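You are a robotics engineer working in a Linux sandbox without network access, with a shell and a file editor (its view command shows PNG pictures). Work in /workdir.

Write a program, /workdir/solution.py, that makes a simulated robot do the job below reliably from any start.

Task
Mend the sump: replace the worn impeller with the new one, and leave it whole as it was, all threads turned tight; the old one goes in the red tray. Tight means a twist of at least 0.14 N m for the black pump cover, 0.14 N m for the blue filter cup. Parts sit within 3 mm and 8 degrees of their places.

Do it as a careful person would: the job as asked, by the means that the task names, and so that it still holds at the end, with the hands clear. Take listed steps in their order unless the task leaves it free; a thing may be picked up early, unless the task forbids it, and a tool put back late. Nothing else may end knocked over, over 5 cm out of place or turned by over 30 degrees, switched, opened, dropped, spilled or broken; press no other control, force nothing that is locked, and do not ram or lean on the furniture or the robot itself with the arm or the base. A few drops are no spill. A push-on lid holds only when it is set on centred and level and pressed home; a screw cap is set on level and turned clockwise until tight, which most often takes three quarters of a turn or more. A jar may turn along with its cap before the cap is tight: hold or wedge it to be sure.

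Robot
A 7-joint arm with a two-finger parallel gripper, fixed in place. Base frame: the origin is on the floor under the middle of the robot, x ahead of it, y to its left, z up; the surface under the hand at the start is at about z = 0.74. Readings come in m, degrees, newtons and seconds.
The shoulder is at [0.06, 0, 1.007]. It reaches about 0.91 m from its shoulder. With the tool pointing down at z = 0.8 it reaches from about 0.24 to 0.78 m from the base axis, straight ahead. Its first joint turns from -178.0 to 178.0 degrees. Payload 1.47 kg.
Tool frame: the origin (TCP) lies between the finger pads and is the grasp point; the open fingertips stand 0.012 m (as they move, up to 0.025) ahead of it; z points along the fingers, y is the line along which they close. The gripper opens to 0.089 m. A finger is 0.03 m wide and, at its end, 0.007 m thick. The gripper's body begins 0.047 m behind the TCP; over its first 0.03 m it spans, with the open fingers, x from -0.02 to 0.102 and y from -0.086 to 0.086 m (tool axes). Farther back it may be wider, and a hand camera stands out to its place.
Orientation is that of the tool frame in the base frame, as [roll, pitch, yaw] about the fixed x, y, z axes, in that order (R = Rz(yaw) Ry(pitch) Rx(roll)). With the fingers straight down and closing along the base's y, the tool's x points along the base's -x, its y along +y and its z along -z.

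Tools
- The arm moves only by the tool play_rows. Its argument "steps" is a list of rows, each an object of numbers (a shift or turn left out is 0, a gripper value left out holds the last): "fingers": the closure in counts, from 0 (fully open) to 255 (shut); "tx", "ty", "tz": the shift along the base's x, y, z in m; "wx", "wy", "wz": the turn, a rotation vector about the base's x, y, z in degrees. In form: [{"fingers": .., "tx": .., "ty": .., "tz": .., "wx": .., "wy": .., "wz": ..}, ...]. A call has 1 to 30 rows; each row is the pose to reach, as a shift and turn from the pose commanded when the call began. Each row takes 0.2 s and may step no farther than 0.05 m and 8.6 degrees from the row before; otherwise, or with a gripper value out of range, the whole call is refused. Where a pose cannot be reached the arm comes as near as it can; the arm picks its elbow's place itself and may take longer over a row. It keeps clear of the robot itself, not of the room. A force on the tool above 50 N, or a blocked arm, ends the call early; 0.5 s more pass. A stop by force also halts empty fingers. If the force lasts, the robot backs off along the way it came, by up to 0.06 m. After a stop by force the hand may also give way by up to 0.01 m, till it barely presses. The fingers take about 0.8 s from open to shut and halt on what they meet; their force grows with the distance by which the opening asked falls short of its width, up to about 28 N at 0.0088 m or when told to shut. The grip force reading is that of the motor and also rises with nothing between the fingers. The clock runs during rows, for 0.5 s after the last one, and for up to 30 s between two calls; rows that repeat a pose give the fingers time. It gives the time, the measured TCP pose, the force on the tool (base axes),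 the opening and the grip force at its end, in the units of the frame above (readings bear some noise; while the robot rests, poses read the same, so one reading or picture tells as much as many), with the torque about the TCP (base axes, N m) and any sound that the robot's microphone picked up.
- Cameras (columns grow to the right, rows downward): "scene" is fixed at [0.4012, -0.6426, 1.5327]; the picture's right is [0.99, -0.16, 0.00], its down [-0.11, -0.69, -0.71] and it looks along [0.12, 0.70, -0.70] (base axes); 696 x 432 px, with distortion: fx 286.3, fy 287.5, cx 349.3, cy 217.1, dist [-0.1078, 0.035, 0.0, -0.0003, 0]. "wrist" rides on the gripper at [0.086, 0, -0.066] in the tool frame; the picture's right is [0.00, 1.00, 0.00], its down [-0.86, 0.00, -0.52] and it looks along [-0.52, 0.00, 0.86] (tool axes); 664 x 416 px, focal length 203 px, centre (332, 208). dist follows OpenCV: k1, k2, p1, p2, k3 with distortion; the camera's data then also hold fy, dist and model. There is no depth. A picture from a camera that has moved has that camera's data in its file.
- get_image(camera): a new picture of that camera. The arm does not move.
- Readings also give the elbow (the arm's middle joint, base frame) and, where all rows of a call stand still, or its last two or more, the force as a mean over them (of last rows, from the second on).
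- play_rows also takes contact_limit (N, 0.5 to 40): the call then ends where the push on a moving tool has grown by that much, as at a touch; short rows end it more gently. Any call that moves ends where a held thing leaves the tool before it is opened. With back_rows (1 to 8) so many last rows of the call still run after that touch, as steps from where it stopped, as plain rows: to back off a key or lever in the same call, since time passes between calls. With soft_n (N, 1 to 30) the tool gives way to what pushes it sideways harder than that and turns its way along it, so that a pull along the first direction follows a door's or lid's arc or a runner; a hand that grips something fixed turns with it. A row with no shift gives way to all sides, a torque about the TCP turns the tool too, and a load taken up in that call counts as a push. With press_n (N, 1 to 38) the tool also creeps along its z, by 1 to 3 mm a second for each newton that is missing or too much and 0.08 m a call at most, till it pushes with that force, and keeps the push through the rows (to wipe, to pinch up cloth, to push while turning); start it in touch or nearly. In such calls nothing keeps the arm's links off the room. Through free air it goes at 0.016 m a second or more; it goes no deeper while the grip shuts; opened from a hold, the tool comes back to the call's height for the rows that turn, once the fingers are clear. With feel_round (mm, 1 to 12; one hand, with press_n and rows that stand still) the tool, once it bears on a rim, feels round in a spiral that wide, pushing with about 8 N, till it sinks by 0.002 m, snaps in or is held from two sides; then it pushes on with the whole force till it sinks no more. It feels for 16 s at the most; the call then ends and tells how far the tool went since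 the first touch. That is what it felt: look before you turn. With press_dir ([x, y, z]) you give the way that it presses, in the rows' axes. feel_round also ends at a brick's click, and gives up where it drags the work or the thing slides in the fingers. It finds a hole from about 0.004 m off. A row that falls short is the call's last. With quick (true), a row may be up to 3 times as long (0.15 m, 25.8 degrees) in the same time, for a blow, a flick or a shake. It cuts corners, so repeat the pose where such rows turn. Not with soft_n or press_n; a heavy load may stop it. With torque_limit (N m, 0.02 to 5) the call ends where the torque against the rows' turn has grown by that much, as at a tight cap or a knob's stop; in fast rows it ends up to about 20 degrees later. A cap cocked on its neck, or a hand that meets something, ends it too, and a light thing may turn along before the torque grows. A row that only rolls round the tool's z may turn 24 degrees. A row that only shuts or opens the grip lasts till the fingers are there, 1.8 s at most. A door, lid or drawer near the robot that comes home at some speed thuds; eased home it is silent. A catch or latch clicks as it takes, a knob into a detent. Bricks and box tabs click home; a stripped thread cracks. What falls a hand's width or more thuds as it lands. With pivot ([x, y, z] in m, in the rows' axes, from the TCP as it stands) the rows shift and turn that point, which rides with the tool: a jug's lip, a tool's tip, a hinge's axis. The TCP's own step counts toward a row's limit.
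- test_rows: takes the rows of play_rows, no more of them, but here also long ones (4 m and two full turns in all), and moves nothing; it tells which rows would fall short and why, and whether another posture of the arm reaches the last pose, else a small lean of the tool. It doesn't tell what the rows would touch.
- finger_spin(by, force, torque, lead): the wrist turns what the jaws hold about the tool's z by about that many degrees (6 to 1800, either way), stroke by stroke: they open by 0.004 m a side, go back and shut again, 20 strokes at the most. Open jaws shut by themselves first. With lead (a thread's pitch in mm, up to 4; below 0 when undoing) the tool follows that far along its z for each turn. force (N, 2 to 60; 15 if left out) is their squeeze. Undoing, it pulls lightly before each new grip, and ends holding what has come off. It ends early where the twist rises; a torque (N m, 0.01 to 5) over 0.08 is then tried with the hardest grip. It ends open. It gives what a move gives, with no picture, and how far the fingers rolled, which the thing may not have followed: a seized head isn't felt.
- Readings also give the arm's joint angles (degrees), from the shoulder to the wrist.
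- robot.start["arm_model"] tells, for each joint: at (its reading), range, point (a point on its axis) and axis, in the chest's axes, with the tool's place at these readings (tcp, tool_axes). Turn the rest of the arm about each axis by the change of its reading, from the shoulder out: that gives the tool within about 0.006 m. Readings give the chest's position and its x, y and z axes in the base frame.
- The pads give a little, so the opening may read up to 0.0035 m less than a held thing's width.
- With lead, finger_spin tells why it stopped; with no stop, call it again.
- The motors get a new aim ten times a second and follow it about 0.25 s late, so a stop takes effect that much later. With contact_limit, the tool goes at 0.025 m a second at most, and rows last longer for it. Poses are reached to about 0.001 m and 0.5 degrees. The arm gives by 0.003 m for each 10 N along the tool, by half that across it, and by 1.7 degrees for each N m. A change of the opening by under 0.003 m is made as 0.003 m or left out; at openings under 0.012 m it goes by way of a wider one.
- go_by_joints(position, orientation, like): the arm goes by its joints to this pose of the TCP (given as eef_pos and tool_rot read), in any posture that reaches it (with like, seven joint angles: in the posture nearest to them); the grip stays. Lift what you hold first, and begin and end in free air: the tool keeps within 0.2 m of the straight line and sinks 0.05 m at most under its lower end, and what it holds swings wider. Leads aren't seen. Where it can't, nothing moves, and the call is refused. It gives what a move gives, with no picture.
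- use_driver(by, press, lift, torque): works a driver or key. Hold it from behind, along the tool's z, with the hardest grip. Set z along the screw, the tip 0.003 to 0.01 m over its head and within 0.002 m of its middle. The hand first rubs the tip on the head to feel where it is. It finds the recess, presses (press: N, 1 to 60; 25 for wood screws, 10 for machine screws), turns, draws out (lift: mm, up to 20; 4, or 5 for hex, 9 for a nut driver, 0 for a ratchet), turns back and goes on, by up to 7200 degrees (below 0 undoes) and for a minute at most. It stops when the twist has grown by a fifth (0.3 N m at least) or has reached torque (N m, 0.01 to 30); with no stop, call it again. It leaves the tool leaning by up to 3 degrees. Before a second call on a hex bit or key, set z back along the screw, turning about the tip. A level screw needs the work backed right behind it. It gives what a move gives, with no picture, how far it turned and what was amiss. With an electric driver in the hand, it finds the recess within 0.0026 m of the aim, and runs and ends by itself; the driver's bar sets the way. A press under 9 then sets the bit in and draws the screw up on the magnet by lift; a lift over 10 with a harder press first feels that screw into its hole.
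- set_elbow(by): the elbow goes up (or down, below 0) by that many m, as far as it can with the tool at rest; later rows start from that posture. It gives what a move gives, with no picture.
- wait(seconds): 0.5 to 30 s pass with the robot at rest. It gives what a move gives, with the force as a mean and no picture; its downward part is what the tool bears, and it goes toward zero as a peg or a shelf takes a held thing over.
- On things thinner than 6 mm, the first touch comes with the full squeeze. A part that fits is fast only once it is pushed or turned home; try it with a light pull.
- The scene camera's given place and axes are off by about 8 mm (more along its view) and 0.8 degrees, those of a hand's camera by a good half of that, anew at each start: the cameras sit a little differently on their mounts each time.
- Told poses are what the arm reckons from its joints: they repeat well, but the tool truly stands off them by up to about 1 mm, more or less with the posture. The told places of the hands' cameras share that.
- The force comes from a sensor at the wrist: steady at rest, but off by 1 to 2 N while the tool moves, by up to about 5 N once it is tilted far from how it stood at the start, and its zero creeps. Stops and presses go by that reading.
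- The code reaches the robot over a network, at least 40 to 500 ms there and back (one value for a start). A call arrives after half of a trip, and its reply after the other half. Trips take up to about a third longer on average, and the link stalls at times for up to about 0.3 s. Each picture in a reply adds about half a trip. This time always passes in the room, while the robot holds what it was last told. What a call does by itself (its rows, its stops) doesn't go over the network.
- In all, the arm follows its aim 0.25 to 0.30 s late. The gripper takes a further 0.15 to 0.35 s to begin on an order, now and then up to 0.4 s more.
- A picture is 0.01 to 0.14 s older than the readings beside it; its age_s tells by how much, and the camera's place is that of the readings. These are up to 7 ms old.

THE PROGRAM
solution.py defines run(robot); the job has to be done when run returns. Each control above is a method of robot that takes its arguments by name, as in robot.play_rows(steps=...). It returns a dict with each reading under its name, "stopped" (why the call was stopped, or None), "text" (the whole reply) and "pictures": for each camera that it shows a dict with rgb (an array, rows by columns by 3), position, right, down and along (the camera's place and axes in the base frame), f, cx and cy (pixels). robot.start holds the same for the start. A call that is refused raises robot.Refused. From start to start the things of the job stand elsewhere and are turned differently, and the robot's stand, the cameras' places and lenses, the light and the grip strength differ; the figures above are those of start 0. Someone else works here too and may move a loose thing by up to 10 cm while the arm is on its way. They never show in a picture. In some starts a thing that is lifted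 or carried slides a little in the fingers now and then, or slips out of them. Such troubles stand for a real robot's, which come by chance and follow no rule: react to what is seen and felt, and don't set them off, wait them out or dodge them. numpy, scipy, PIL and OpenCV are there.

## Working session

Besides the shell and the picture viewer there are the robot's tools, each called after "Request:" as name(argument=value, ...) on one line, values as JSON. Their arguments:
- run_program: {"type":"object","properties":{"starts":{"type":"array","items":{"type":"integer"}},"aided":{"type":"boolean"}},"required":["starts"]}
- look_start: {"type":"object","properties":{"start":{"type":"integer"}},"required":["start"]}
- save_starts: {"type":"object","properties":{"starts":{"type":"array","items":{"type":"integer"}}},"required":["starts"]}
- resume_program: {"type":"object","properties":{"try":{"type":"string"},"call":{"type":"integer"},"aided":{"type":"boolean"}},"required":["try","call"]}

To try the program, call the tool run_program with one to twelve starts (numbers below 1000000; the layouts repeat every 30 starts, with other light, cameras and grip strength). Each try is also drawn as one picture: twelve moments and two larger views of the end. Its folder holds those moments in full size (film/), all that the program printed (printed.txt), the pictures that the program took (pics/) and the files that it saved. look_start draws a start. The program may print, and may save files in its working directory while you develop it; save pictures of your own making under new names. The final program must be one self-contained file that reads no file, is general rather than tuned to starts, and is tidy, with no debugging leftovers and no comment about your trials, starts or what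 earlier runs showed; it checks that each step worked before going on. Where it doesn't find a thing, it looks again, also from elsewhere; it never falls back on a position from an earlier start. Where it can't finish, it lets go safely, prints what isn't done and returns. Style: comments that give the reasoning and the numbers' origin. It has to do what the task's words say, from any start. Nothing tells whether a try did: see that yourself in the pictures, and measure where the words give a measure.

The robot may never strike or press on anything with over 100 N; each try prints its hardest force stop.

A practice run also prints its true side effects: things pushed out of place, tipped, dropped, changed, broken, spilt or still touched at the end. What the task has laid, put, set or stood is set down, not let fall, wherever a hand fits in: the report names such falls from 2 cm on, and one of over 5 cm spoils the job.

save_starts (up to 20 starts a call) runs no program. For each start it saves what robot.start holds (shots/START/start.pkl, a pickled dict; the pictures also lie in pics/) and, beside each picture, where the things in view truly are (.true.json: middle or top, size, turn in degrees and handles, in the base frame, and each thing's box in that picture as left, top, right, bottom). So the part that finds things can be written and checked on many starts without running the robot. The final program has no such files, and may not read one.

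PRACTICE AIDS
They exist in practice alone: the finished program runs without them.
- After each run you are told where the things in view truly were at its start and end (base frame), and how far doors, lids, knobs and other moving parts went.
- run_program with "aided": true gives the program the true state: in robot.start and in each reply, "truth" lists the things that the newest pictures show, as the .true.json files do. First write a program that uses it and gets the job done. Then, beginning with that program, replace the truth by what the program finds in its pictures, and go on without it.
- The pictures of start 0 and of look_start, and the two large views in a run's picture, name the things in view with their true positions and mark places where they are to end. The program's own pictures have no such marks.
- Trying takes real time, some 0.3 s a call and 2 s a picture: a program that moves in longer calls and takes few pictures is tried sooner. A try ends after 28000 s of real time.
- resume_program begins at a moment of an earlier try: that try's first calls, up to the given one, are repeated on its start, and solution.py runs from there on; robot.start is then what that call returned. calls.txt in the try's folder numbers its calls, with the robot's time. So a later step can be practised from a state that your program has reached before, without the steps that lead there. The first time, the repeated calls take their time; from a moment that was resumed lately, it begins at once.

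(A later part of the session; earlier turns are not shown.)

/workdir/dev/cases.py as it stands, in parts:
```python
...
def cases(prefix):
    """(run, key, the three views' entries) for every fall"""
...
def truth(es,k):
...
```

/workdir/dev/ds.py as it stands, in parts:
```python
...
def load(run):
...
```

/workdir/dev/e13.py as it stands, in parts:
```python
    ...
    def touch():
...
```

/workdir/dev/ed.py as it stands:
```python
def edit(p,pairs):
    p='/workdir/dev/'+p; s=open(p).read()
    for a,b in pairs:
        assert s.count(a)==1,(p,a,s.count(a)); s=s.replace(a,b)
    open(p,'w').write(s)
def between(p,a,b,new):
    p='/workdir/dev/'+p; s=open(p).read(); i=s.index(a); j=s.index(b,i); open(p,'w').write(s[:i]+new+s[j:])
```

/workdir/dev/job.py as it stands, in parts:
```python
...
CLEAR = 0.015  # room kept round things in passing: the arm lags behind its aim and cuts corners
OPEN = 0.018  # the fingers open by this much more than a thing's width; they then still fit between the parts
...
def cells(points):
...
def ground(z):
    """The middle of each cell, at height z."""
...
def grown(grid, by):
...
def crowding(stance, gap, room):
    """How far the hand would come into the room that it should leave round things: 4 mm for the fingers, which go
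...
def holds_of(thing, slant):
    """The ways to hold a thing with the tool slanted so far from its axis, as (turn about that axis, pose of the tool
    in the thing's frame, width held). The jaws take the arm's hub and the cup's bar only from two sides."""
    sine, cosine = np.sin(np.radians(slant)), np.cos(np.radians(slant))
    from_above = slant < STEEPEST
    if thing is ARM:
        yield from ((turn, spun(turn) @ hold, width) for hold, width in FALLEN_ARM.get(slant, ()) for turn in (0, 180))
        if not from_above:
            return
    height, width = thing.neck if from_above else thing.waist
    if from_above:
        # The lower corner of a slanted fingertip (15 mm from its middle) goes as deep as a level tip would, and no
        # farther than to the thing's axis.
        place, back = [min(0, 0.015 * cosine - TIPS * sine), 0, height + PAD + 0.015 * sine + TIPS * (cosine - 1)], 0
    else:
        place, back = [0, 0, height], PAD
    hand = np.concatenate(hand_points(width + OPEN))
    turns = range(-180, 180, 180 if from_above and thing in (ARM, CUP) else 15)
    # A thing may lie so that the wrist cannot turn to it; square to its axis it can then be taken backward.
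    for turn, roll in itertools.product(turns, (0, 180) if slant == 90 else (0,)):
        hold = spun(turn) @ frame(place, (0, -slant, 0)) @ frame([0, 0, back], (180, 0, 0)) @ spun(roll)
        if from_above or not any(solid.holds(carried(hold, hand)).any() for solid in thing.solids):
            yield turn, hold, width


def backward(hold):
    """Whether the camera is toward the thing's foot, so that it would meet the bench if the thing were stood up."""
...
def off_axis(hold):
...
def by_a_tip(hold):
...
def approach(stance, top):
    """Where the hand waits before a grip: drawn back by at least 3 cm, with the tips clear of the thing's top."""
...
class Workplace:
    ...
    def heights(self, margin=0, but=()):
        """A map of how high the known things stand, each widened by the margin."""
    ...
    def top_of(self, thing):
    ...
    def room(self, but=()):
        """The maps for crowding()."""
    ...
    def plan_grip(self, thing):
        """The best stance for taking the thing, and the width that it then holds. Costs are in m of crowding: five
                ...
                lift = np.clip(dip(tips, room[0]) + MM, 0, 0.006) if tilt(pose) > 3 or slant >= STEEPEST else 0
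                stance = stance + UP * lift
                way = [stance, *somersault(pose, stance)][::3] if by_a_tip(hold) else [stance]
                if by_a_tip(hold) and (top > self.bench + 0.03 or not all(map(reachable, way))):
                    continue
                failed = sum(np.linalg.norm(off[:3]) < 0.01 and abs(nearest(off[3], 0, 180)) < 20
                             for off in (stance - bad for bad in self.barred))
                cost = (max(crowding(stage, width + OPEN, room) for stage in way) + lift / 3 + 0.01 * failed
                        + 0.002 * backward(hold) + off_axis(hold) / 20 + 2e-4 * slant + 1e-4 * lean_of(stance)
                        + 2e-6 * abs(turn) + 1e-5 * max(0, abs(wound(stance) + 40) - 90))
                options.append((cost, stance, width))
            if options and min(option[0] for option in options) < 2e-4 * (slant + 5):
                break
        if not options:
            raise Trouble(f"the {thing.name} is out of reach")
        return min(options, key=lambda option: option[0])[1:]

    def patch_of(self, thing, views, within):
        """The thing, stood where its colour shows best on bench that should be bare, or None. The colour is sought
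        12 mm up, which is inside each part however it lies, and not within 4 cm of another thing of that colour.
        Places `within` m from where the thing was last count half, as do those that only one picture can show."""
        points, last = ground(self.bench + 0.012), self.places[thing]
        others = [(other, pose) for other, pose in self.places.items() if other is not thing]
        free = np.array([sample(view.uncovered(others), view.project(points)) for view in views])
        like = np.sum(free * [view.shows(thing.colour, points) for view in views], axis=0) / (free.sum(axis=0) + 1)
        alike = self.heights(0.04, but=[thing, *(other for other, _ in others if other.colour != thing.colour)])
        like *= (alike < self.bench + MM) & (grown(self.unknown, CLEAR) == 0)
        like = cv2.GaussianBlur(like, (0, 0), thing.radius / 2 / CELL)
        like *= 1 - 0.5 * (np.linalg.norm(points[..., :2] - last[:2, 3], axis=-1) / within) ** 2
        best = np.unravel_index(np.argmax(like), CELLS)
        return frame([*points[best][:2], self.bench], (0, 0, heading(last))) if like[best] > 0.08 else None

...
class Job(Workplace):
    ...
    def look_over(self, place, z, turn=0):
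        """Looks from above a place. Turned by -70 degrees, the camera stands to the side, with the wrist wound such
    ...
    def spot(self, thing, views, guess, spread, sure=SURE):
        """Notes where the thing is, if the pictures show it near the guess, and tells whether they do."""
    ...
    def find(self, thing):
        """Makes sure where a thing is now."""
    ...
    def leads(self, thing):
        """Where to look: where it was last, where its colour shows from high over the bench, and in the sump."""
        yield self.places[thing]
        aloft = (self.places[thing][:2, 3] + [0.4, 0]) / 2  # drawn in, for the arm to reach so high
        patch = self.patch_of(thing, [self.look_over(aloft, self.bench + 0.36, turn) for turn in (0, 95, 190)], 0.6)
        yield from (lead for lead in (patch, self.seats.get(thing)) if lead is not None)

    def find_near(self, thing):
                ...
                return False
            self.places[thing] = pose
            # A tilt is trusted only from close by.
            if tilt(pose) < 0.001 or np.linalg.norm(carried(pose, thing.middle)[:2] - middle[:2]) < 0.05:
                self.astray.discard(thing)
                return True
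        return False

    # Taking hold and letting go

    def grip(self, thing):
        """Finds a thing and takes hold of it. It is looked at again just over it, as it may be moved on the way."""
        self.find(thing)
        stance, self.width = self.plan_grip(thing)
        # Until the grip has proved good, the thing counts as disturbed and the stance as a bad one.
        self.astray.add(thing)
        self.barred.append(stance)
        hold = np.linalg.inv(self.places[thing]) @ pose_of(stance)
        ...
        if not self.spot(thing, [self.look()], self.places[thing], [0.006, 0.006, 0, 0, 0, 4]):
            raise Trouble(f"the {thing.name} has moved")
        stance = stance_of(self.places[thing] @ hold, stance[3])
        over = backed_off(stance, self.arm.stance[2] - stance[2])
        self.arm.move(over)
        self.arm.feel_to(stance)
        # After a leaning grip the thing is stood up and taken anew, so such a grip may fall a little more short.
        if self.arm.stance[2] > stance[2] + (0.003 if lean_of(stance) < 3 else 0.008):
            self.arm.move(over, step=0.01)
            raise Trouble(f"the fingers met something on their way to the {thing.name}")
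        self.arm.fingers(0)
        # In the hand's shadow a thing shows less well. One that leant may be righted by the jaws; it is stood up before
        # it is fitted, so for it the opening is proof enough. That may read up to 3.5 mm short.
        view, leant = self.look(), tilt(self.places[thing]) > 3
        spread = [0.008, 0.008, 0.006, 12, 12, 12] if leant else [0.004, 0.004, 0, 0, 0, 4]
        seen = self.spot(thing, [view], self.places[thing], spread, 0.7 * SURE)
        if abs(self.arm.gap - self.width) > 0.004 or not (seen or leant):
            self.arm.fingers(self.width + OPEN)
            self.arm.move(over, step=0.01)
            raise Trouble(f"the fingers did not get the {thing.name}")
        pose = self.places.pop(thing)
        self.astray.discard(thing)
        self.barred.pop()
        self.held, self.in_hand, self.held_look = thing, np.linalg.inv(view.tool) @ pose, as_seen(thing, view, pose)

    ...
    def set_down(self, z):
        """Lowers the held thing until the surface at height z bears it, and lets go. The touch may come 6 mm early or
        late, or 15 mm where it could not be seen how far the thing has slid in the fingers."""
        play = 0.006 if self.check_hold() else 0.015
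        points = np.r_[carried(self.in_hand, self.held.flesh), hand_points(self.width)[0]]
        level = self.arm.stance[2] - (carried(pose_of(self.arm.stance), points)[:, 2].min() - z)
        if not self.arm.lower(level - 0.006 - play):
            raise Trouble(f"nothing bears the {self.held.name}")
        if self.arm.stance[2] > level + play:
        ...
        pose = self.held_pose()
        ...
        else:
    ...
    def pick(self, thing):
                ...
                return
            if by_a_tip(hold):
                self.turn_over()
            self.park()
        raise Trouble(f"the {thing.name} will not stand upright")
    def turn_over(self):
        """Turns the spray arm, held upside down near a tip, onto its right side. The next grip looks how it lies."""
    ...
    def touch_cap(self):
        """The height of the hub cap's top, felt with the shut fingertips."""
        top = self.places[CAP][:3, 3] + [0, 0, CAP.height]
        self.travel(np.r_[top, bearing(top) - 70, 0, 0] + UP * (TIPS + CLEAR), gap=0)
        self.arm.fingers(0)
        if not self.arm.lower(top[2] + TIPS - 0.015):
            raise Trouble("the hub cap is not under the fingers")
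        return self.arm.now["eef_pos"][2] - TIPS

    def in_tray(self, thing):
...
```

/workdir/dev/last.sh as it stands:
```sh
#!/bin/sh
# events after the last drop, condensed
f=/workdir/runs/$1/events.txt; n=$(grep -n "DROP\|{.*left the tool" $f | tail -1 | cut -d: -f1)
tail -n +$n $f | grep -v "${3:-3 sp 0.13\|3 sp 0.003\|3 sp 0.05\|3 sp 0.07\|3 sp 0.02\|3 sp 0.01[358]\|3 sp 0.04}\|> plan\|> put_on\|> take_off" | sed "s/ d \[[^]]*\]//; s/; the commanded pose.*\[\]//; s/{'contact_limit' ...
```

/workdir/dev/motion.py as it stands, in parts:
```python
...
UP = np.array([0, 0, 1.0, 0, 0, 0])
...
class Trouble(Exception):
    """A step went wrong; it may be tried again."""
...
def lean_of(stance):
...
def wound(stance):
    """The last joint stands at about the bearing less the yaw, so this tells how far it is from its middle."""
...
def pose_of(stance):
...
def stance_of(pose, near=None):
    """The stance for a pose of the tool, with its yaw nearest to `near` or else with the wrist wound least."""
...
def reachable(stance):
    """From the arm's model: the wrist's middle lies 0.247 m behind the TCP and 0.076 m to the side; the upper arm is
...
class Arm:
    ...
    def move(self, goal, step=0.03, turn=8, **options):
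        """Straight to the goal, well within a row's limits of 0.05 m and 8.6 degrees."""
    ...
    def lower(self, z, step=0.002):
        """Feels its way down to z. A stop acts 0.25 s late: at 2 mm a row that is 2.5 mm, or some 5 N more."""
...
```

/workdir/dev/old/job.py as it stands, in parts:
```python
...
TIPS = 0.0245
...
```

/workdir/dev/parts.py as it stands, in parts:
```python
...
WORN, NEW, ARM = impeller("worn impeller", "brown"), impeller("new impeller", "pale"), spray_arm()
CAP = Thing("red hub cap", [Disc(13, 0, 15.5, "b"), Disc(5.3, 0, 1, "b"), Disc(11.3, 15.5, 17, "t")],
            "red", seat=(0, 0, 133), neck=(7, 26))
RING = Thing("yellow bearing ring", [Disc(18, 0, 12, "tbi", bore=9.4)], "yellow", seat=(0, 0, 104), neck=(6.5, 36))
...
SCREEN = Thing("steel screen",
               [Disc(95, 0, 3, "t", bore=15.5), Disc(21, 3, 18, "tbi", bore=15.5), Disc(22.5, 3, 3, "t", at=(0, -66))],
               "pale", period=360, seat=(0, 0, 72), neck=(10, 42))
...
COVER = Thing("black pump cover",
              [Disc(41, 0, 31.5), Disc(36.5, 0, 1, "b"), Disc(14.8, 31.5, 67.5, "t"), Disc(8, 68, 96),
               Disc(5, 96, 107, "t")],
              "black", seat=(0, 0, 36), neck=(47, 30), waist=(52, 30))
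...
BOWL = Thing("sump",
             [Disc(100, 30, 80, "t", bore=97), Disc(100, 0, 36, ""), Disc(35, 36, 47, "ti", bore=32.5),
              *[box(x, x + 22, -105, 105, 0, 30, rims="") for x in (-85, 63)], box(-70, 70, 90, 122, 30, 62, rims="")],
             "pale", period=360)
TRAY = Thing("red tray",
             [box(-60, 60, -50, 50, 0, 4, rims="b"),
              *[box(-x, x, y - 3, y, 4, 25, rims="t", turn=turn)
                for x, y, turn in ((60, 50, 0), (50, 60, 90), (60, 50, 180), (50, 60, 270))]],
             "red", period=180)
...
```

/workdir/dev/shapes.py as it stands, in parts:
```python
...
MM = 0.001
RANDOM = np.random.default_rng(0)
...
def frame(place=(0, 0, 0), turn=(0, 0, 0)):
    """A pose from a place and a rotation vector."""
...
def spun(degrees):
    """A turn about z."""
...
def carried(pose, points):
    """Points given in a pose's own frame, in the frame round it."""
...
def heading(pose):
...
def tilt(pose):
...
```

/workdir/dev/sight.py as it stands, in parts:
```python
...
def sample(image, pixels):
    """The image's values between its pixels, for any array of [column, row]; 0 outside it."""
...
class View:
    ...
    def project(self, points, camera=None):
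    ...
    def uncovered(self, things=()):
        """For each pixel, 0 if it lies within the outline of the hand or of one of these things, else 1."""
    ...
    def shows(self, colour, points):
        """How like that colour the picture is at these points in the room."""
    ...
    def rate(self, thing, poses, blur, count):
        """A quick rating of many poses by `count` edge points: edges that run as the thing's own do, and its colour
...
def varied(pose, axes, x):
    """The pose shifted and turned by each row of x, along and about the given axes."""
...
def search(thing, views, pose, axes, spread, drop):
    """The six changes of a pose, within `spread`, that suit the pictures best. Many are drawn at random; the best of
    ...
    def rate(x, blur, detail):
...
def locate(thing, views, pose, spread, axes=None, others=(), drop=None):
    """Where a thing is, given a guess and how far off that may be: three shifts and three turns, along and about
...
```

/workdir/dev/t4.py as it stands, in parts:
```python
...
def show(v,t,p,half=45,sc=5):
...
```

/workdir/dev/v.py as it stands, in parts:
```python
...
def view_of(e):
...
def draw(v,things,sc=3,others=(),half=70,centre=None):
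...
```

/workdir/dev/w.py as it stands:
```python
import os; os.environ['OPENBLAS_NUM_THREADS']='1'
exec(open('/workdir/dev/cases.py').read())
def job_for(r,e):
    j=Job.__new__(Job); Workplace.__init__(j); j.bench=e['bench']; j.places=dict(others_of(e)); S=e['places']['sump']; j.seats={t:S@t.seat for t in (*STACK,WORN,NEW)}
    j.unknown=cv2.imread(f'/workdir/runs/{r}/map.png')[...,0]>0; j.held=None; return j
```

```bash
cd /workdir; cat > dev/t18.py <<'E'
exec(open("/workdir/dev/w.py").read())
for r in ('035_start52','035_start55'):
    d=load(r); e=[e for e in d if e['held'] is None][-1]; j=job_for(r,e); t=ARM; room=j.room(but=[t])
    print(r,{k.name.split()[-1]:p[:3,3].round(3).tolist() for k,p in j.places.items() if k in (ARM,CAP,BOWL)},e['T'].get('cap',{}).get('centre'),heading(j.places[ARM]))
    for turn,h,w in holds_of(t,0):
        s=stance_of(j.places[t]@h); print('  ',turn,h[0,3].round(3),reachable(s+UP*.05),reachable(approach(s,j.top_of(t))),'%.4f'%crowding(s,w+OPEN,room),round(wound(s)),'barred?')
E
python3 dev/t18.py; echo == 53; sh dev/last.sh 035_start53 24
```

```text
035_start52 {'sump': [0.649, -0.31, 0.74], 'cap': [0.57, -0.05, 0.74], 'arm': [0.419, 0.001, 0.757]} None -90.20780498468459
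   0 -0.115 False False 0.9468 -50 barred?
   180 0.115 False False 0.9474 165 barred?
   0 -0.08 True True 0.9469 -45 barred?
   180 0.08 False False 0.9473 160 barred?
   0 0.08 True True 0.9473 -20 barred?
   180 -0.08 False False 0.9469 135 barred?
   0 0.115 True True 0.9474 -15 barred?
   180 -0.115 False False 0.9468 130 barred?
   -180 0.0 False False 0.9471 147 barred?
   0 0.0 True True 0.9471 -33 barred?
035_start55 {'sump': [0.65, -0.26, 0.74], 'cap': [0.43, -0.21, 0.74], 'arm': [0.339, -0.26, 0.74]} [0.372, -0.239, 0.748] -90.30336914561741
   0 -0.115 True True 0.0000 -63 barred?
   180 0.115 True True 0.0000 143 barred?
   0 -0.08 True True 0.0000 -58 barred?
   180 0.08 True True 0.0000 140 barred?
   0 0.08 True True 0.0000 -40 barred?
   180 -0.08 True True 0.0000 122 barred?
   0 0.115 True True 0.0000 -37 barred?
   180 -0.115 True True 0.0000 117 barred?
   -180 0.0 True True 0.0000 133 barred?
   0 0.0 True True 0.0000 -47 barred?
== 53
[599 1315] ! DROP yellow bearing ring fall 0.095 [-0.025 0.102 0.095]
[599 1315] ! put_on forced
[607 1326] loc ring 3 sp 0.012 q 0.66 [0.6253, -0.2541, 0.7495] yaw -90.2 tilt 1.9 err [2.3, -0.1, 3.5] y 134.0 t 180
[607 1326] loc ring 3 sp 0.012 q 0.61 [0.6252, -0.2539, 0.7488] yaw -90.2 tilt 179.0 err [2.2, 0.1, 2.8] y 134.0 t 180
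[607 1326] < plan_grip [ 0.6236 -0.2474 0.7736 -75.1732 -43.5017 -11.5154 0.036 ] 
[610 1337] loc ring 1 sp 0.006 q 0.72 [0.625, -0.2524, 0.7497] yaw -90.2 tilt 0.0 err [2.0, 1.6, 3.7] y 134.0 t 180
[612 1341] row 11: touch [0.6222, -0.2404, 0.7801] [0.0, -1.1, -0.3]
[614 1343] loc ring 1 sp 0.004 q 0.21 [0.63, -0.2572, 0.7497] yaw -90.2 tilt 0.0 err [2.0, 1.8, 3.7] y 135.0 t 180
[616 1347] ! put_on the fingers did not get the yellow bearing ring
[622 1358] loc ring 3 sp 0.012 q 0.62 [0.631, -0.2586, 0.7494] yaw -90.2 tilt 1.6 err [2.0, -0.6, 3.4] y 135.0 t 180
[622 1358] loc ring 3 sp 0.012 q 0.62 [0.631, -0.2586, 0.7494] yaw -90.2 tilt 178.0 err [2.0, -0.6, 3.4] y 135.0 t 180
[622 1358] < plan_grip [ 0.631 -0.2584 0.7744 -75.1732 -29.0011 -7.6769 0.036 ] 
[625 1368] loc ring 1 sp 0.006 q 0.55 [0.6314, -0.2576, 0.7497] yaw -90.2 tilt 0.0 err [2.4, 0.4, 3.7] y 135.0 t 180
[627 1374] row 19: touch [0.6268, -0.2414, 0.8034] [0.2, -0.8, -0.4]
[628 1376] ! put_on the fingers met something on their way to the yellow bearing ring
[634 1386] loc ring 3 sp 0.012 q 0.69 [0.6309, -0.2587, 0.7489] yaw -90.2 tilt 1.5 err [1.9, -0.7, 2.9] y 135.0 t 180
[634 1386] loc ring 3 sp 0.012 q 0.64 [0.6308, -0.2586, 0.7491] yaw -90.2 tilt 177.9 err [1.8, -0.6, 3.1] y 135.0 t 180
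[634 1386] < plan_grip [ 0.6309 -0.2584 0.7702 -135.1732 0. 0. 0.036 ] 
[637 1396] loc ring 1 sp 0.006 q 0.00 [0.6313, -0.2591, 0.7497] yaw -90.2 tilt 0.0 err [2.3, -1.1, 3.7] y 135.0 t 180
[637 1396] ! put_on the yellow bearing ring has moved
[643 1406] loc ring 3 sp 0.012 q 0.58 [0.6311, -0.2585, 0.7495] yaw -90.2 tilt 1.4 err [2.1, -0.5, 3.5] y 135.0 t 180
[643 1406] loc ring 3 sp 0.012 q 0.51 [0.631, -0.2585, 0.7495] yaw -90.2 tilt 178.5 err [2.0, -0.5, 3.5] y 135.0 t 180
[643 1406] < plan_grip [ 0.6312 -0.2583 0.7702 -15.1732 0. 0. 0.036 ] 
[645 1412] loc ring 1 sp 0.006 q 0.27 [0.6316, -0.2585, 0.7497] yaw -90.2 tilt 0.0 err [2.6, -0.5, 3.7] y 135.0 t 180
```

```bash
cd /workdir; cat > dev/t19.py <<'E'
exec(open("/workdir/dev/w.py").read())
r='035_start46'; d=load(r); es=[e for e in d if e['call']>237][:3]; print(es[0]['T'].get('cover'))
ims=[draw(view_of(e),[(BOWL,e['places']['sump'])],sc=2,half=110,centre=np.array([.641,-.339,.80])) for e in es]
cv2.imwrite('/tmp/a.png',np.hstack(ims)[...,::-1])
E
python3 dev/t19.py; grep -A9 "DROP" runs/035_start46/events.txt | sed "s/ d \[[^]]*\]//" | cut -c1-140 | tail -8; sh dev/last.sh 035_start59 5; grep -A12 "DROP worn" runs/035_start59/events.txt | sed "s/ d \[[^]]*\]//" | cut -c1-140 | tail -6
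```

```text
{'name': 'black pump cover', 'centre': [0.641, -0.339, 0.814], 'size': [0.082, 0.082, 0.108], 'yaw': 150.0, 'tilt': 97, 'foot_top_z': [0.759, 0.868]}
[238 440] > put_on black pump cover
[245 451]   loc cover 3 sp 0.13 q 0.12 [0.6412, -0.3669, 0.7935] yaw -92.6 tilt 0.0 err [0.2, -27.9, -20.5] y 150.0 t 97 3.9s
[245 451]   loc cover 3 sp 0.003 q 0.11 [0.6489, -0.3597, 0.8293] yaw -92.6 tilt 0.0 err [7.9, -20.7, 15.3] y 150.0 t 97 1.6s
[245 451]   loc cover 3 sp 0.13 q 0.06 [0.647, -0.3005, 0.7936] yaw -92.6 tilt 0.9 err [6.0, 38.5, -20.4] y 150.0 t 97 20.5s
[245 451]   loc cover 3 sp 0.05 q 0.10 [0.649, -0.3599, 0.8135] yaw -92.6 tilt 1.5 err [8.0, -20.9, -0.5] y 150.0 t 97 12.0s
[245 451]   loc cover 3 sp 0.07 q 0.12 [0.6487, -0.3594, 0.8303] yaw -92.6 tilt 1.7 err [7.7, -20.4, 16.3] y 150.0 t 97 21.6s
[245 451]   loc cover 3 sp 0.13 q 0.20 [0.6048, -0.3807, 0.7743] yaw -81.5 tilt 111.9 err [-36.2, -41.7, -39.7] y 150.0 t 97 29.7s
[245 451]   loc cover 3 sp 0.012 q 0.20 [0.6044, -0.381, 0.7738] yaw -82.0 tilt 112.5 err [-36.6, -42.0, -40.2] y 150.0 t 97 4.0s
[826 2064] ! DROP red hub cap fall 0.015 [ 0. -0. 0.158]
[826 2064] ! put_on forced
[826 2064] ! press_cap forced
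[827 2065] > press_cap
[834 2075] loc cap 3 sp 0.012 q 0.14 [0.563, -0.2057, 0.8217] yaw 10.9 tilt 69.1 err [-188.0, -156.7, 73.7] y -36.0 t 180
[314 727]   loc impeller 3 sp 0.05 q 0.07 [0.6507, -0.2611, 0.773] yaw -60.9 tilt 1.6 err [-26.3, -55.1, -17.0] y 92.0 t 138 11.8s
[314 727]   loc impeller 3 sp 0.027000000000000003 q 0.02 [0.8129, -0.2518, 0.7526] yaw -60.1 tilt 0.5 err [135.9, -45.8, -37.4] y 92.0 t 13
[314 727]   loc impeller 3 sp 0.07 q 0.05 [0.6496, -0.26, 0.788] yaw -61.0 tilt 2.8 err [-27.4, -54.0, -2.0] y 92.0 t 138 28.9s
[314 727]   loc impeller 3 sp 0.13 q 0.05 [0.6835, -0.1653, 0.7518] yaw -60.4 tilt 0.4 err [6.5, 40.7, -38.2] y 92.0 t 138 41.7s
[314 727]   loc impeller 3 sp 0.012 q 0.04 [0.6836, -0.1652, 0.7519] yaw -60.1 tilt 0.3 err [6.6, 40.8, -38.1] y 92.0 t 138 4.7s
[314 727]   loc impeller 3 sp 0.012 q 0.02 [0.6834, -0.1658, 0.7294] yaw -60.8 tilt 179.9 err [6.4, 40.2, -60.6] y 92.0 t 138 2.9s
```

View /tmp/a.png

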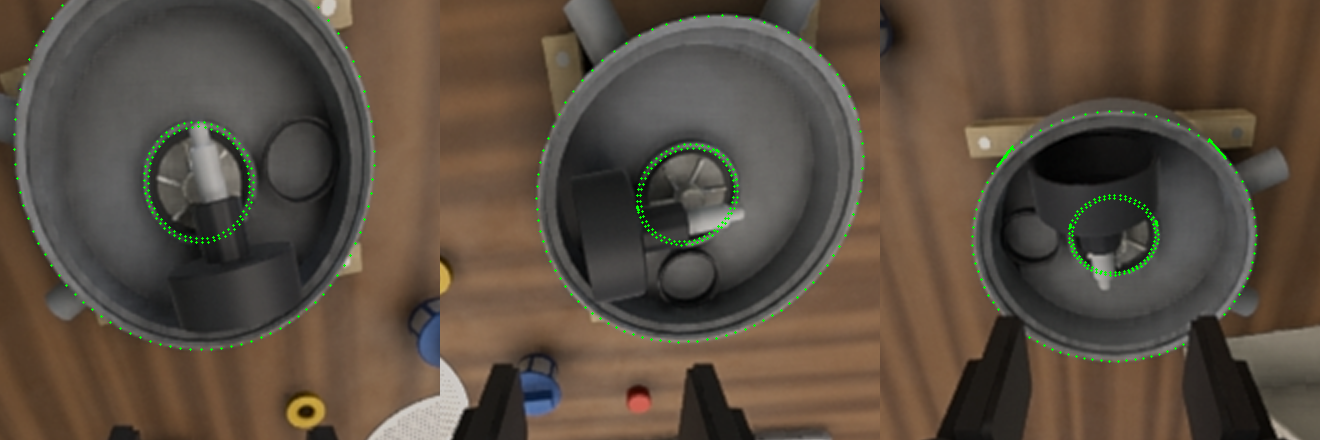

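```bash
cd /workdir; cat > dev/t20.py <<'E'
exec(open("/workdir/dev/w.py").read())
r='035_start46'; d=load(r); es=[e for e in d if e['call']>237][:3]; j=job_for(r,es[0]); vs=[view_of(e) for e in es]
c=np.array([.641,-.339,.814]); best=[]
for a in range(-120,-50,10):
    p=frame(c,(0,0,a))@frame(turn=(0,97,0))@frame(-COVER.middle)
    p2,q=locate(COVER,vs,p,[.004,.004,.004,6,6,0],p@frame(COVER.middle),others=j.places.items()); best.append((q,a,p2))
q,a,p=max(best,key=lambda b:b[0]); print(q,a,carried(p,COVER.middle),tilt(p))
f=frame([.6487,-.3594,.8303])@frame(-COVER.middle); g=frame([.647,-.3005,.7936])@frame(-COVER.middle)
for n,P in (('true',p),('seat',f),('false',g)):
    print(n,[round(float(np.mean([v.rate(COVER,P[None],b,k) for v in vs])),2) for b,k in ((2.5,60),(1.5,150),(.8,150))],'colour',np.mean([v.shows('black',carried(P,COVER.flesh[:300])) for v in vs]))
tops=j.heights(but=(COVER,ARM)); pts=carried(p,COVER.edges[:,0]); print('drop',np.min(pts[:,2]-tops[cells(pts)]),np.sort(pts[:,2]-tops[cells(pts)])[[0,5,10,20,40]])
v=vs[1]; px=v.project(carried(p,np.array([[0,0,.015],[0,0,.05]]))).astype(int); print([v.rgb[y,x] for x,y in px])
E
python3 dev/t20.py
```

```text
0.46710226341382544 -90 [ 0.641 -0.339  0.813] 96.90371160806163
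true [1.0, 1.1, 1.15] colour 0.7580781
seat [0.28, 0.28, 0.27] colour 0.576104
false [0.24, 0.19, 0.18] colour 0.8032946
drop -0.005138857319998191 [-0.005 -0.001  0.     0.003  0.007]
[array([41.404, 41.221, 41.082], dtype=float32), array([27.368, 27.481, 27.612], dtype=float32)]
```

```bash
cd /workdir; nproc; python3 - <<'E'
exec(open('/workdir/dev/ed.py').read())
between('job.py','    def patch_of','        like = cv2.GaussianBlur','''    def patch_of(self, thing, views, within):
        """The thing, stood where its colour shows best on bench that should be bare, or None. The colour is sought
        12 mm up, which is inside each part however it lies, and 3 pixels clear of the known things. Places `within` m
        from where the thing was last count half, as do those that only one picture can show."""
        points, last = ground(self.bench + 0.012), self.places[thing]
        others = [(other, pose) for other, pose in self.places.items() if other is not thing]
        free = np.array([sample(cv2.erode(view.uncovered(others), None, iterations=3), view.project(points))
                         for view in views])
        like = np.sum(free * [view.shows(thing.colour, points) for view in views], axis=0) / (free.sum(axis=0) + 1)
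        like *= grown(self.unknown, CLEAR) == 0
''')
edit('job.py',[
('''        patch = self.patch_of(thing, [self.look_over(aloft, self.bench + 0.36, turn) for turn in (0, 95, 190)], 0.6)
        yield from (lead for lead in (patch, self.seats.get(thing)) if lead is not None)
''','''        views = [self.look_over(aloft, self.bench + 0.36, turn) for turn in (0, 95, 190)]
        if thing is CAP:  # the tray is as red, so it has to be known just where that is
            self.spot(TRAY, views, self.places[TRAY], [0.11, 0.11, 0, 0, 0, 90])
        yield from (lead for lead in (self.patch_of(thing, views, 0.6), self.seats.get(thing)) if lead is not None)
'''),
('''                        + 0.002 * backward(hold) + off_axis(hold) / 20 + 2e-4 * slant + 1e-4 * lean_of(stance)
''','''                        + 0.002 * backward(hold) + (0 if by_a_tip(hold) else off_axis(hold) / 20)
                        + 2e-4 * slant + 1e-4 * lean_of(stance)
'''),
('''        self.barred.pop()
''','''        self.barred.clear()
'''),
('''        if not self.arm.lower(level - 0.006 - play):
            raise''','''        # A thing that hangs askew swivels level before it is felt, so the hand may go on until its tips would touch.
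        if not self.arm.lower(z + TIPS - 0.012):
            raise'''),
])
E
cat > dev/t21.py <<'E'
exec(open("/workdir/dev/w.py").read())
import multiprocessing as mp
cv2.setNumThreads(1)
C=[]
for pre in ('029','031','033','035'):
  for r,k,es in cases(pre):
    t=PART[k]; T=truth(es,k)
    if T is None or t in (ARM,SCREEN) or t.name not in es[0]['places']: continue
    c=np.array(T['centre'])
    if np.linalg.norm(c[:2]-es[0]['places']['sump'][:2,3])<.09 and 50<T['tilt']: C.append((r,k,es,c,T['tilt']))
def one(a):
    global RANDOM
    i,mode,seed=a; r,k,es,c,tl=C[i]; RANDOM=np.random.default_rng(seed); t=PART[k]; j=job_for(r,es[0]); vs=[view_of(e) for e in es]
    tops=j.heights(but=(t,ARM))
    if mode==1: tops=cv2.morphologyEx(tops.astype(np.float32),cv2.MORPH_OPEN,np.ones((4,4)))
    if mode==2: tops=cv2.erode(tops.astype(np.float32),np.ones((3,3)))
    drop=lambda p: np.min(p[...,2]-tops[cells(p)],axis=-1)
    p,q=locate(t,vs,j.seats[t],[.07,.07,.2,180,180,180],None,j.places.items(),drop)
    return np.linalg.norm(carried(p,t.middle)-c)<.007
if __name__=='__main__':
    jobs=[(i,m,s) for i in range(len(C)) for m in (0,1,2) for s in range(4)]
    with mp.Pool(os.cpu_count()) as P: R=np.array(P.map(one,jobs,1)).reshape(len(C),3,4).sum(2)
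    for c,x in zip(C,R): print(c[0],c[1],c[3],c[4],x)
    print(R.sum(0))
E
time python3 dev/t21.py
```

```text
2
Still running in the background as job /tmp/bash_jobs.1000/406a0edf6371 (pid 9391).
```

```bash
cd /workdir; grep -A9 "DROP yellow" runs/035_start53/events.txt | tail -8 | sed "s/ d \[[^]]*\]//" | cut -c1-140; cat /tmp/bash_jobs.1000/406a0edf6371/stdout
```

```text
[600 1316] > put_on yellow bearing ring
[607 1326]   loc ring 3 sp 0.13 q 0.64 [0.6254, -0.2539, 0.7497] yaw -90.2 tilt 0.0 err [2.4, 0.1, 3.7] y 134.0 t 180 2.5s
[607 1326]   loc ring 3 sp 0.012 q 0.66 [0.6253, -0.2541, 0.7495] yaw -90.2 tilt 1.9 err [2.3, -0.1, 3.5] y 134.0 t 180 1.6s
[607 1326]   loc ring 3 sp 0.012 q 0.61 [0.6252, -0.2539, 0.7488] yaw -90.2 tilt 179.0 err [2.2, 0.1, 2.8] y 134.0 t 180 1.6s
[607 1326] > plan_grip yellow bearing ring
[607 1326] < plan_grip [  0.6236  -0.2474   0.7736 -75.1732 -43.5017 -11.5154   0.036 ] 
[610 1337]   loc ring 1 sp 0.006 q 0.72 [0.625, -0.2524, 0.7497] yaw -90.2 tilt 0.0 err [2.0, 1.6, 3.7] y 134.0 t 180 1.0s
[612 1341]     {'contact_limit': 3.5} row 11: touch; the commanded pose now lies on the row's line [] [0.6222, -0.2404, 0.7801] [0.0, -1.1, 
2
```

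```bash
cd /workdir; cat /tmp/bash_jobs.1000/406a0edf6371/stdout; for d in runs/03[0135]_*; do grep -m1 -B1 "< touch_cap" $d/events.txt | sed "s/.*row \([0-9]*\):.*\[\]/row \1/" | tr '\n' ' ' | sed "s|^|$(basename $d) |"; echo; done | awk '{v=$(NF); if (v<0.8892 || v>0.8912) print; else n++} END {print n, "others"}'; head -24 runs/035_start53/joints.txt | tail -5 | cut -c1-220
```

```text
2
029_start13 cover [ 0.693 -0.259  0.807] 120 [0 0 0]
029_start16 cup [ 0.589 -0.37   0.831] 54 [4 4 4]
029_start16 cup [ 0.605 -0.31   0.84 ] 80 [4 4 4]
033_start52 cap [ 0.582 -0.275  0.828] 90 [4 4 4]
033_start52 cap [ 0.577 -0.269  0.828] 90 [4 4 4]
033_start53 ring [ 0.629 -0.303  0.821] 180 [4 4 4]
033_start53 cover [ 0.654 -0.338  0.814] 97 [0 0 0]
033_start54 cup [ 0.594 -0.258  0.832] 54 [4 4 4]
033_start56 cap [ 0.593 -0.172  0.828] 90 [4 4 4]
033_start57 cover [ 0.662 -0.29   0.807] 116 [0 0 0]
033_start58 cap [ 0.623 -0.24   0.828] 90 [0 0 0]
035_start46 cover [ 0.641 -0.339  0.814] 97 [0 0 0]
035_start52 cap [ 0.63  -0.256  0.823] 180 [4 4 4]
035_start52 cover [ 0.642 -0.288  0.814] 97 [4 4 4]
035_start55 ring [ 0.68  -0.198  0.821] 180 [4 4 4]
035_start57 cover [ 0.69  -0.292  0.807] 121 [4 4 4]
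035_start59 worn [ 0.677 -0.206  0.79 ] 138 [0 0 0]
[44 44 44]
030_start38 row 12 [0.6498, -0.2601, 0.9125] [-0.2, 0.2, 0.5] [17 37] < touch_cap 0.888  
033_start53 row 9 [0.6504, -0.3604, 0.918] [-0.5, 0.2, 0.8] [17 35] < touch_cap 0.8935  
035_start53 row 9 [0.6505, -0.361, 0.9182] [-0.3, 0.2, 0.5] [17 36] < touch_cap 0.8937  
39 others
29 play_rows [-43.4, 16.1, 4.5, 128.6, -9.8, 32.6, 59.2] [0.4291, -0.309, 0.7967] [179.9, -5.1, -90.2] [-0.1, -0.1, 0.0] [0.03, -0.01, 0.01] 0.026
31 play_rows [-42.7, 19.8, 3.5, 128.8, -10.9, 28.8, 60.2] [0.4293, -0.3093, 0.7703] [179.9, -5.1, -90.1] [-0.2, 0.1, 0.5] [0.0, -0.02, 0.0] 0.026
32 play_rows [-42.7, 19.8, 3.5, 128.7, -10.9, 28.8, 60.2] [0.4293, -0.3093, 0.7703] [179.8, -5.1, -90.1] [0.0, 0.0, 0.0] [0.01, 0.0, 0.0] 0.0439
33 play_rows [-42.9, 15.5, 4.0, 128.5, -9.3, 33.3, 58.8] [0.4288, -0.3089, 0.8015] [179.9, -5.1, -90.1] [0.0, -0.2, -0.1] [0.03, 0.0, 0.0] 0.0439
34 play_rows [-42.5, 6.7, 2.6, 119.7, -0.5, 54.0, 70.2] [0.4294, -0.3102, 0.9038] [179.6, 0.0, -109.8] [-0.3, 0.0, -0.2] [0.0, -0.04, 0.0] 0.0439
```

```bash
cd /workdir; cat > dev/t22.py <<'E'
exec(open("/workdir/dev/w.py").read())
for r,k,c in (('035_start46','cover',[.641,-.339,.814]),('033_start57','cover',[.662,-.29,.807]),('035_start59','worn',[.677,-.206,.79])):
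    es=[x[2] for x in cases(r[:3]) if x[0]==r and x[1]==k and truth(x[2],k) and np.allclose(truth(x[2],k)['centre'],c,atol=.002)][0]
    t=PART[k]; j=job_for(r,es[0]); vs=[view_of(e) for e in es]; tops=j.heights(but=(t,ARM)); drop=lambda p: np.min(p[...,2]-tops[cells(p)],axis=-1)
    pose=j.seats[t]; axes=frame(carried(pose,t.middle),(0,0,heading(pose)))
    X=search(t,vs,pose,axes,np.array([.07,.07,.2,180,180,180]),drop); print(r,c)
    for p in varied(pose,axes,X)[:4]: print('  ',carried(p,t.middle),round(tilt(p)),[round(float(v.rate(t,p[None],.8,150)[0]),2) for v in vs])
E
python3 dev/t22.py
```

```text
035_start46 [0.641, -0.339, 0.814]
   [ 0.607 -0.378  0.778] 111 [1.26, 1.46, 1.24]
   [ 0.604 -0.367  0.782] 107 [1.4, 1.44, 1.09]
   [ 0.61  -0.382  0.783] 112 [1.09, 1.58, 1.19]
   [ 0.603 -0.371  0.782] 112 [1.26, 1.49, 1.1]
033_start57 [0.662, -0.29, 0.807]
   [ 0.6   -0.32   0.835] 67 [1.22, 1.47, 1.2]
   [ 0.6   -0.321  0.836] 67 [1.24, 1.44, 1.2]
   [ 0.6   -0.321  0.837] 67 [1.24, 1.45, 1.19]
   [ 0.6   -0.32   0.836] 67 [1.23, 1.44, 1.2]
035_start59 [0.677, -0.206, 0.79]
   [ 0.579 -0.217  0.822] 112 [1.46, 0.93, 1.32]
   [ 0.579 -0.218  0.823] 112 [1.46, 0.94, 1.31]
   [ 0.579 -0.217  0.821] 111 [1.45, 0.92, 1.33]
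   [ 0.579 -0.219  0.825] 113 [1.5, 0.96, 1.23]
```

```bash
cd /workdir; python3 - <<'E'
exec(open('/workdir/dev/ed.py').read())
between('sight.py','def search','def locate','''def search(thing, views, pose, axes, spread, drop):
    """The six changes of a pose, within `spread`, that suit the pictures best. Many are drawn at random; the best of
    them climb by ever smaller random steps while the worst third drops out. drop(points), if given, tells how far
    each set of points would fall. Poses are then drawn resting, and lose 0.3 of their rating for each cm that they
    come to float or sink."""
    # A rating is felt some 4 mm away, so one pose is drawn for each 4 mm by which the edges can move.
    points = carried(np.linalg.inv(axes) @ pose, thing.edges[:, 0])
    levers = np.sqrt(np.sum(points ** 2, axis=1, keepdims=True) - points ** 2).max(axis=0)
    notch = np.r_[[4 * MM] * 3, np.degrees(4 * MM / levers)]
    notches = np.maximum(2 * spread / notch * [1, 1, drop is None, 1, 1, 1], 1)
    count = int(np.clip(notches.prod(), 400, 150000 if drop else 60000))

    def in_batches(measure, x):
        return np.concatenate([measure(varied(pose, axes, some)) for some in np.array_split(x, len(x) // 4000 + 1)])

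    def fall(poses):
        outline = thing.edges[:: len(thing.edges) // 50, 0]
        return drop((poses[:, :3, :3] @ outline.T + poses[:, :3, 3:]).transpose(0, 2, 1)) if drop else 0

    def rate(x, blur, detail):
        return in_batches(lambda poses: np.mean([view.rate(thing, poses, blur, detail) for view in views], axis=0)
                          - 30 * np.maximum(np.abs(fall(poses)) - 0.004, 0), x)

    x = RANDOM.uniform(-spread, spread, (count, 6))
    if drop:
        x[:, 2] -= in_batches(fall, x)
    x = x[np.argsort(-rate(x, 2.5, 60))[: max(24, count // 200)]]
    stride = max(1, notches.prod() / count) ** (1 / max(1, np.sum(notches > 1)))
    while stride > 0.1:
        steps = np.minimum(spread, notch * stride) * RANDOM.normal(0, 0.6, (len(x), 40, 6))
        steps[:, 0] = 0
        young = np.clip(x[:, None] + steps, -spread, spread)
        blur = 2.5 if stride > 0.4 else 1.5 if stride > 0.2 else 0.8
        rates = rate(young.reshape(-1, 6), blur, 150).reshape(len(x), 40)
        x = young[np.arange(len(x)), rates.argmax(axis=1)][np.argsort(-rates.max(axis=1))]
        if drop:
            # Of those within about 1 cm and 30 degrees only the best stays, lest one false fit crowd out all else.
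            kinds = np.round(np.c_[x[:, :3] / 0.01, 2 * varied(pose, axes, x)[:, :3, 2]])
            x = x[np.sort(np.unique(kinds, axis=0, return_index=True)[1])]
        x, stride = x[: max(6, len(young) * 2 // 3)], 0.7 * stride
    return x[:6]


''')
E
sed -i 's/for m in (0,1,2) for s in range(4)/for m in (0,1) for s in range(3)/; s/reshape(len(C),3,4)/reshape(len(C),2,3)/' dev/t21.py; time timeout 570 python3 dev/t21.py
```

```text
029_start13 cover [ 0.693 -0.259  0.807] 120 [3 3]
029_start16 cup [ 0.589 -0.37   0.831] 54 [2 3]
029_start16 cup [ 0.605 -0.31   0.84 ] 80 [3 3]
033_start52 cap [ 0.582 -0.275  0.828] 90 [3 3]
033_start52 cap [ 0.577 -0.269  0.828] 90 [3 3]
033_start53 ring [ 0.629 -0.303  0.821] 180 [3 3]
033_start53 cover [ 0.654 -0.338  0.814] 97 [3 3]
033_start54 cup [ 0.594 -0.258  0.832] 54 [3 3]
033_start56 cap [ 0.593 -0.172  0.828] 90 [3 3]
033_start57 cover [ 0.662 -0.29   0.807] 116 [3 3]
033_start58 cap [ 0.623 -0.24   0.828] 90 [2 1]
035_start46 cover [ 0.641 -0.339  0.814] 97 [0 0]
035_start52 cap [ 0.63  -0.256  0.823] 180 [3 3]
035_start52 cover [ 0.642 -0.288  0.814] 97 [3 3]
035_start55 ring [ 0.68  -0.198  0.821] 180 [3 3]
035_start57 cover [ 0.69  -0.292  0.807] 121 [3 3]
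035_start59 worn [ 0.677 -0.206  0.79 ] 138 [3 3]
[46 46]
real	6m28.012s
user	11m53.223s
sys	0m2.930s
```

```bash
cd /workdir; cat > dev/t22.py <<'E'
exec(open("/workdir/dev/w.py").read())
r='035_start46'; d=load(r); t=COVER
for first in (237,252,260):
    es=[e for e in d if e['call']>first][:3]; j=job_for(r,es[0]); vs=[view_of(e) for e in es]; tops=j.heights(but=(t,ARM)); drop=lambda p: np.min(p[...,2]-tops[cells(p)],axis=-1)
    pose=j.seats[t]; axes=frame(carried(pose,t.middle),(0,0,heading(pose)))
    T=frame([.641,-.339,.813],(0,0,-90))@frame(turn=(0,97,0))@frame(-COVER.middle)
    X=search(t,vs,pose,axes,np.array([.07,.07,.2,180,180,180]),drop); print([e['call'] for e in es])
    for p in [T,*varied(pose,axes,X)]: print('  ',carried(p,t.middle),round(tilt(p)),[round(float(v.rate(t,p[None],.8,150)[0]),2) for v in vs],round(drop(carried(p,t.edges[:,0])),3))
E
python3 dev/t22.py
```

```text
[241, 243, 245]
   [ 0.641 -0.339  0.813] 97 [1.16, 0.97, 1.22] -0.005
   [ 0.626 -0.376  0.816] 112 [1.05, 1.22, 1.27] -0.018
   [ 0.625 -0.373  0.814] 113 [1.1, 1.3, 1.15] -0.015
   [ 0.628 -0.377  0.812] 113 [0.97, 1.4, 0.95] -0.016
   [ 0.625 -0.378  0.806] 108 [1.0, 1.39, 0.91] -0.035
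   [ 0.624 -0.369  0.83 ] 115 [1.13, 1.08, 1.09] 0.001
   [ 0.621 -0.356  0.821] 106 [1.3, 0.99, 0.81] -0.001
[255, 257, 259]
   [ 0.641 -0.339  0.813] 97 [1.09, 0.88, 1.1] -0.005
   [ 0.628 -0.37   0.812] 118 [0.89, 1.37, 1.12] -0.005
   [ 0.641 -0.338  0.813] 99 [1.21, 1.01, 1.11] -0.0
   [ 0.628 -0.379  0.81 ] 115 [0.75, 1.45, 1.11] -0.023
   [ 0.631 -0.373  0.822] 127 [0.66, 1.3, 1.33] -0.001
   [ 0.635 -0.338  0.817] 130 [0.85, 1.11, 0.97] -0.015
   [ 0.632 -0.341  0.818] 125 [0.74, 1.01, 1.13] -0.005
[263, 265, 267]
   [ 0.641 -0.339  0.813] 97 [1.32, 0.99, 1.29] -0.005
   [ 0.642 -0.338  0.817] 99 [1.23, 1.08, 1.23] 0.002
   [ 0.628 -0.374  0.816] 121 [0.83, 1.48, 1.11] -0.012
   [ 0.629 -0.375  0.826] 122 [0.85, 1.44, 1.05] -0.004
   [ 0.619 -0.362  0.808] 103 [1.06, 1.15, 1.07] -0.02
   [ 0.623 -0.368  0.827] 116 [0.91, 1.35, 1.02] -0.001
   [ 0.653 -0.337  0.814] 99 [1.01, 1.24, 1.01] 0.001
```

```bash
cd /workdir; python3 - <<'E'
exec(open('/workdir/dev/ed.py').read())
edit('job.py',[
('''    # A thing may lie so that the wrist cannot turn to it; square to its axis it can then be taken backward.
''','''    if thing in (CAP, RING) and slant == 10:
        # Close to the sump's wall they are taken with the very edge of the pads, and the camera turned away from it.
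        for turn, short in itertools.product(turns, (0.016, 0.020)):
            yield turn, spun(turn) @ frame([-short, 0, place[2]], (0, -slant, 0)) @ frame(turn=(0, 180, 0)), width
    # A thing may lie so that the wrist cannot turn to it; square to its axis it can then be taken backward.
'''),
('''            self.arm.move(over, step=0.01)
            raise Trouble(f"the fingers met something on their way to the {thing.name}")
''','''            self.arm.move(over, step=0.01)
            self.look_round(thing)
            raise Trouble(f"the fingers met something on their way to the {thing.name}")
'''),
('''    # Taking hold and letting go
''','''    def look_round(self, thing):
        """Looks for the loose things that may have been moved into the way: by 10 cm, to within 5 cm of this one."""
        for other, pose in list(self.places.items()):
            apart = np.linalg.norm(pose[:3, 3] - self.places[thing][:3, 3]) - other.radius - thing.radius
            if other not in (thing, BOWL) and pose[2, 3] < self.bench + 0.002 and apart < 0.15:
                with contextlib.suppress(Trouble):
                    self.find(other)

    # Taking hold and letting go
'''),
('''            if by_a_tip(hold):
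                self.turn_over()
''','''            self.barred.append(self.arm.stance)  # lest it be taken in the same way, if it is stood in the same place
            if by_a_tip(hold):
                self.turn_over()
'''),
('''        """The height of the hub cap's top, felt with the shut fingertips."""
''','''        """The height of the hub cap's top, felt with the shut fingertips. The force of a moving tool is unsure, so a
        touch counts only if 3 mm more bring at least half of the 5 N that they should."""
'''),
('''        if not self.arm.lower(top[2] + TIPS - 0.015):
            raise Trouble("the hub cap is not under the fingers")
        return self.arm.now["eef_pos"][2] - TIPS
''','''        free = self.arm.now["contact_force"][2]
        while self.arm.stance[2] > top[2] + TIPS - 0.012 and self.arm.lower(top[2] + TIPS - 0.015):
            self.arm.move(self.arm.stance - UP * 0.003)
            if self.arm.now["contact_force"][2] - free > 2.5:
                return self.arm.now["eef_pos"][2] - TIPS
        raise Trouble("the hub cap is not under the fingers")
'''),
])
E
grep -A4 "< touch_cap" runs/035_start56/events.txt | tail -5 | cut -c1-200; n=$(grep "< touch_cap" runs/035_start56/events.txt | tail -1 | sed 's/\[\([0-9]*\).*/\1/'); awk -v n=$n '$1>=n-1 && $1<=n+6' runs/035_start56/joints.txt | sed 's/play_rows \[[^]]*\]//'
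cat > dev/t23.py <<'E'
exec(open("/workdir/dev/w.py").read())
r='035_start53'; d=load(r); e=[e for e in d if e['call']>599][3]; j=job_for(r,e); t=RING; S=j.places[BOWL][:3,3]
for t in (RING,CAP):
  for off in ((-.025,.106),(0,.103),(-.019,.102),(0,.108),(.03,.103),(0,.114),(-.112,0),(-.1,-.05),(0,-.104),(.05,-.104),(0,.098)):
    j.places[t]=frame(S+[*off,0]); s,w=j.plan_grip(t); h=np.linalg.inv(j.places[t])@pose_of(s)
    print(t.name[-4:],off,s[3:].round(),'off',round(off_axis(h),3),'slant',round(180-tilt(h)),'crowd %.4f'%crowding(s,w+OPEN,j.room(but=[t])))
  j.places[t]=frame([.4,.3,.74])
E
python3 dev/t23.py
```

```text
--
[749 1606] < touch_cap 0.8914 
[754 1611]     {} None ['heard: snap'] [0.6503, -0.2103, 0.9145] [-9.4, 3.9, 19.5]
[757 1616]   loc tray 1 sp 0.015 q 0.64 [0.7598, 0.0893, 0.7527] yaw -90.1 tilt 0.0 d [-0.0, -0.3, 0.0] err [-0.2, -0.7, 0.7] y -90.0 t 0 1.4s
[759 1618]   loc impeller 1 sp 0.015 q 0.57 [0.7601, 0.0894, 0.7567] yaw 6.9 tilt 0.0 d [0.4, -0.1, 0.0] err [0.1, -0.6, 0.7] y 7.0 t 0 1.1s
748  [0.6498, -0.21, 0.9298] [-179.9, 0.2, -89.5] [-0.2, -0.2, 0.0] [0.03, -0.01, 0.01] 0.0
749  [0.6501, -0.2104, 0.9159] [-179.9, 0.2, -89.5] [-0.5, 0.3, 0.9] [0.0, -0.04, 0.02] 0.0
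750  [0.6501, -0.2103, 0.9158] [-179.7, 0.1, -89.5] [-0.7, -0.5, 4.0] [-0.01, -0.04, 0.01] 0.0
751  [0.6503, -0.2104, 0.9157] [-179.8, 0.2, -89.5] [-4.1, 1.5, 8.6] [0.06, 0.07, 0.02] 0.0
752  [0.6502, -0.2103, 0.9157] [-179.6, 0.1, -89.5] [-4.8, 1.2, 12.3] [0.04, 0.07, 0.02] 0.0
753  [0.6504, -0.2104, 0.9155] [-179.6, 0.2, -89.5] [-7.7, 2.9, 16.5] [0.13, 0.17, 0.02] 0.0
754  [0.6503, -0.2103, 0.9145] [-179.6, 0.1, -89.5] [-9.4, 3.9, 19.5] [0.09, 0.21, 0.0] 0.0
755  [0.6498, -0.2102, 0.9357] [-179.9, 0.2, -89.5] [-0.3, 0.1, 0.1] [-0.02, -0.02, 0.01] 0.0
ring (-0.025, 0.106) [105. -10.  -3.] off 0.016 slant 10 crowd 0.0065
ring (0, 0.103) [ 90. -10.  -0.] off 0.02 slant 10 crowd 0.0065
ring (-0.019, 0.102) [105. -10.  -3.] off 0.02 slant 10 crowd 0.0065
ring (0, 0.108) [ 90. -10.  -0.] off 0.016 slant 10 crowd 0.0065
ring (0.03, 0.103) [ 75. -10.   3.] off 0.016 slant 10 crowd 0.0065
ring (0, 0.114) [ 90. -10.  -0.] off 0.016 slant 10 crowd 0.0000
ring (-0.112, 0) [-180.    0.  -10.] off 0.02 slant 10 crowd 0.0000
ring (-0.1, -0.05) [-165.    3.  -10.] off 0.02 slant 10 crowd 0.0729
ring (0, -0.104) [-90. -25.   0.] off 0.0 slant 25 crowd 0.2229
ring (0.05, -0.104) [-60. -22. -12.] off 0.0 slant 25 crowd 0.1789
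ring (0, 0.098) [ 90. -10.  -0.] off 0.02 slant 10 crowd 0.0105
 cap (-0.025, 0.106) [105. -10.  -3.] off 0.016 slant 10 crowd 0.0060
 cap (0, 0.103) [ 90. -10.  -0.] off 0.02 slant 10 crowd 0.0060
 cap (-0.019, 0.102) [ 90. -10.  -0.] off 0.02 slant 10 crowd 0.0100
 cap (0, 0.108) [ 90. -10.  -0.] off 0.016 slant 10 crowd 0.0060
 cap (0.03, 0.103) [ 75. -10.   3.] off 0.02 slant 10 crowd 0.0060
 cap (0, 0.114) [ 90. -10.  -0.] off 0.016 slant 10 crowd 0.0000
 cap (-0.112, 0) [-180.    0.  -10.] off 0.02 slant 10 crowd 0.0000
 cap (-0.1, -0.05) [-165.    3.  -10.] off 0.02 slant 10 crowd 0.0766
 cap (0, -0.104) [-90. -30.   0.] off 0.0 slant 30 crowd 0.2081
 cap (0.05, -0.104) [-60. -22. -12.] off 0.0 slant 25 crowd 0.1849
 cap (0, 0.098) [ 90. -10.  -0.] off 0.02 slant 10 crowd 0.0100
```

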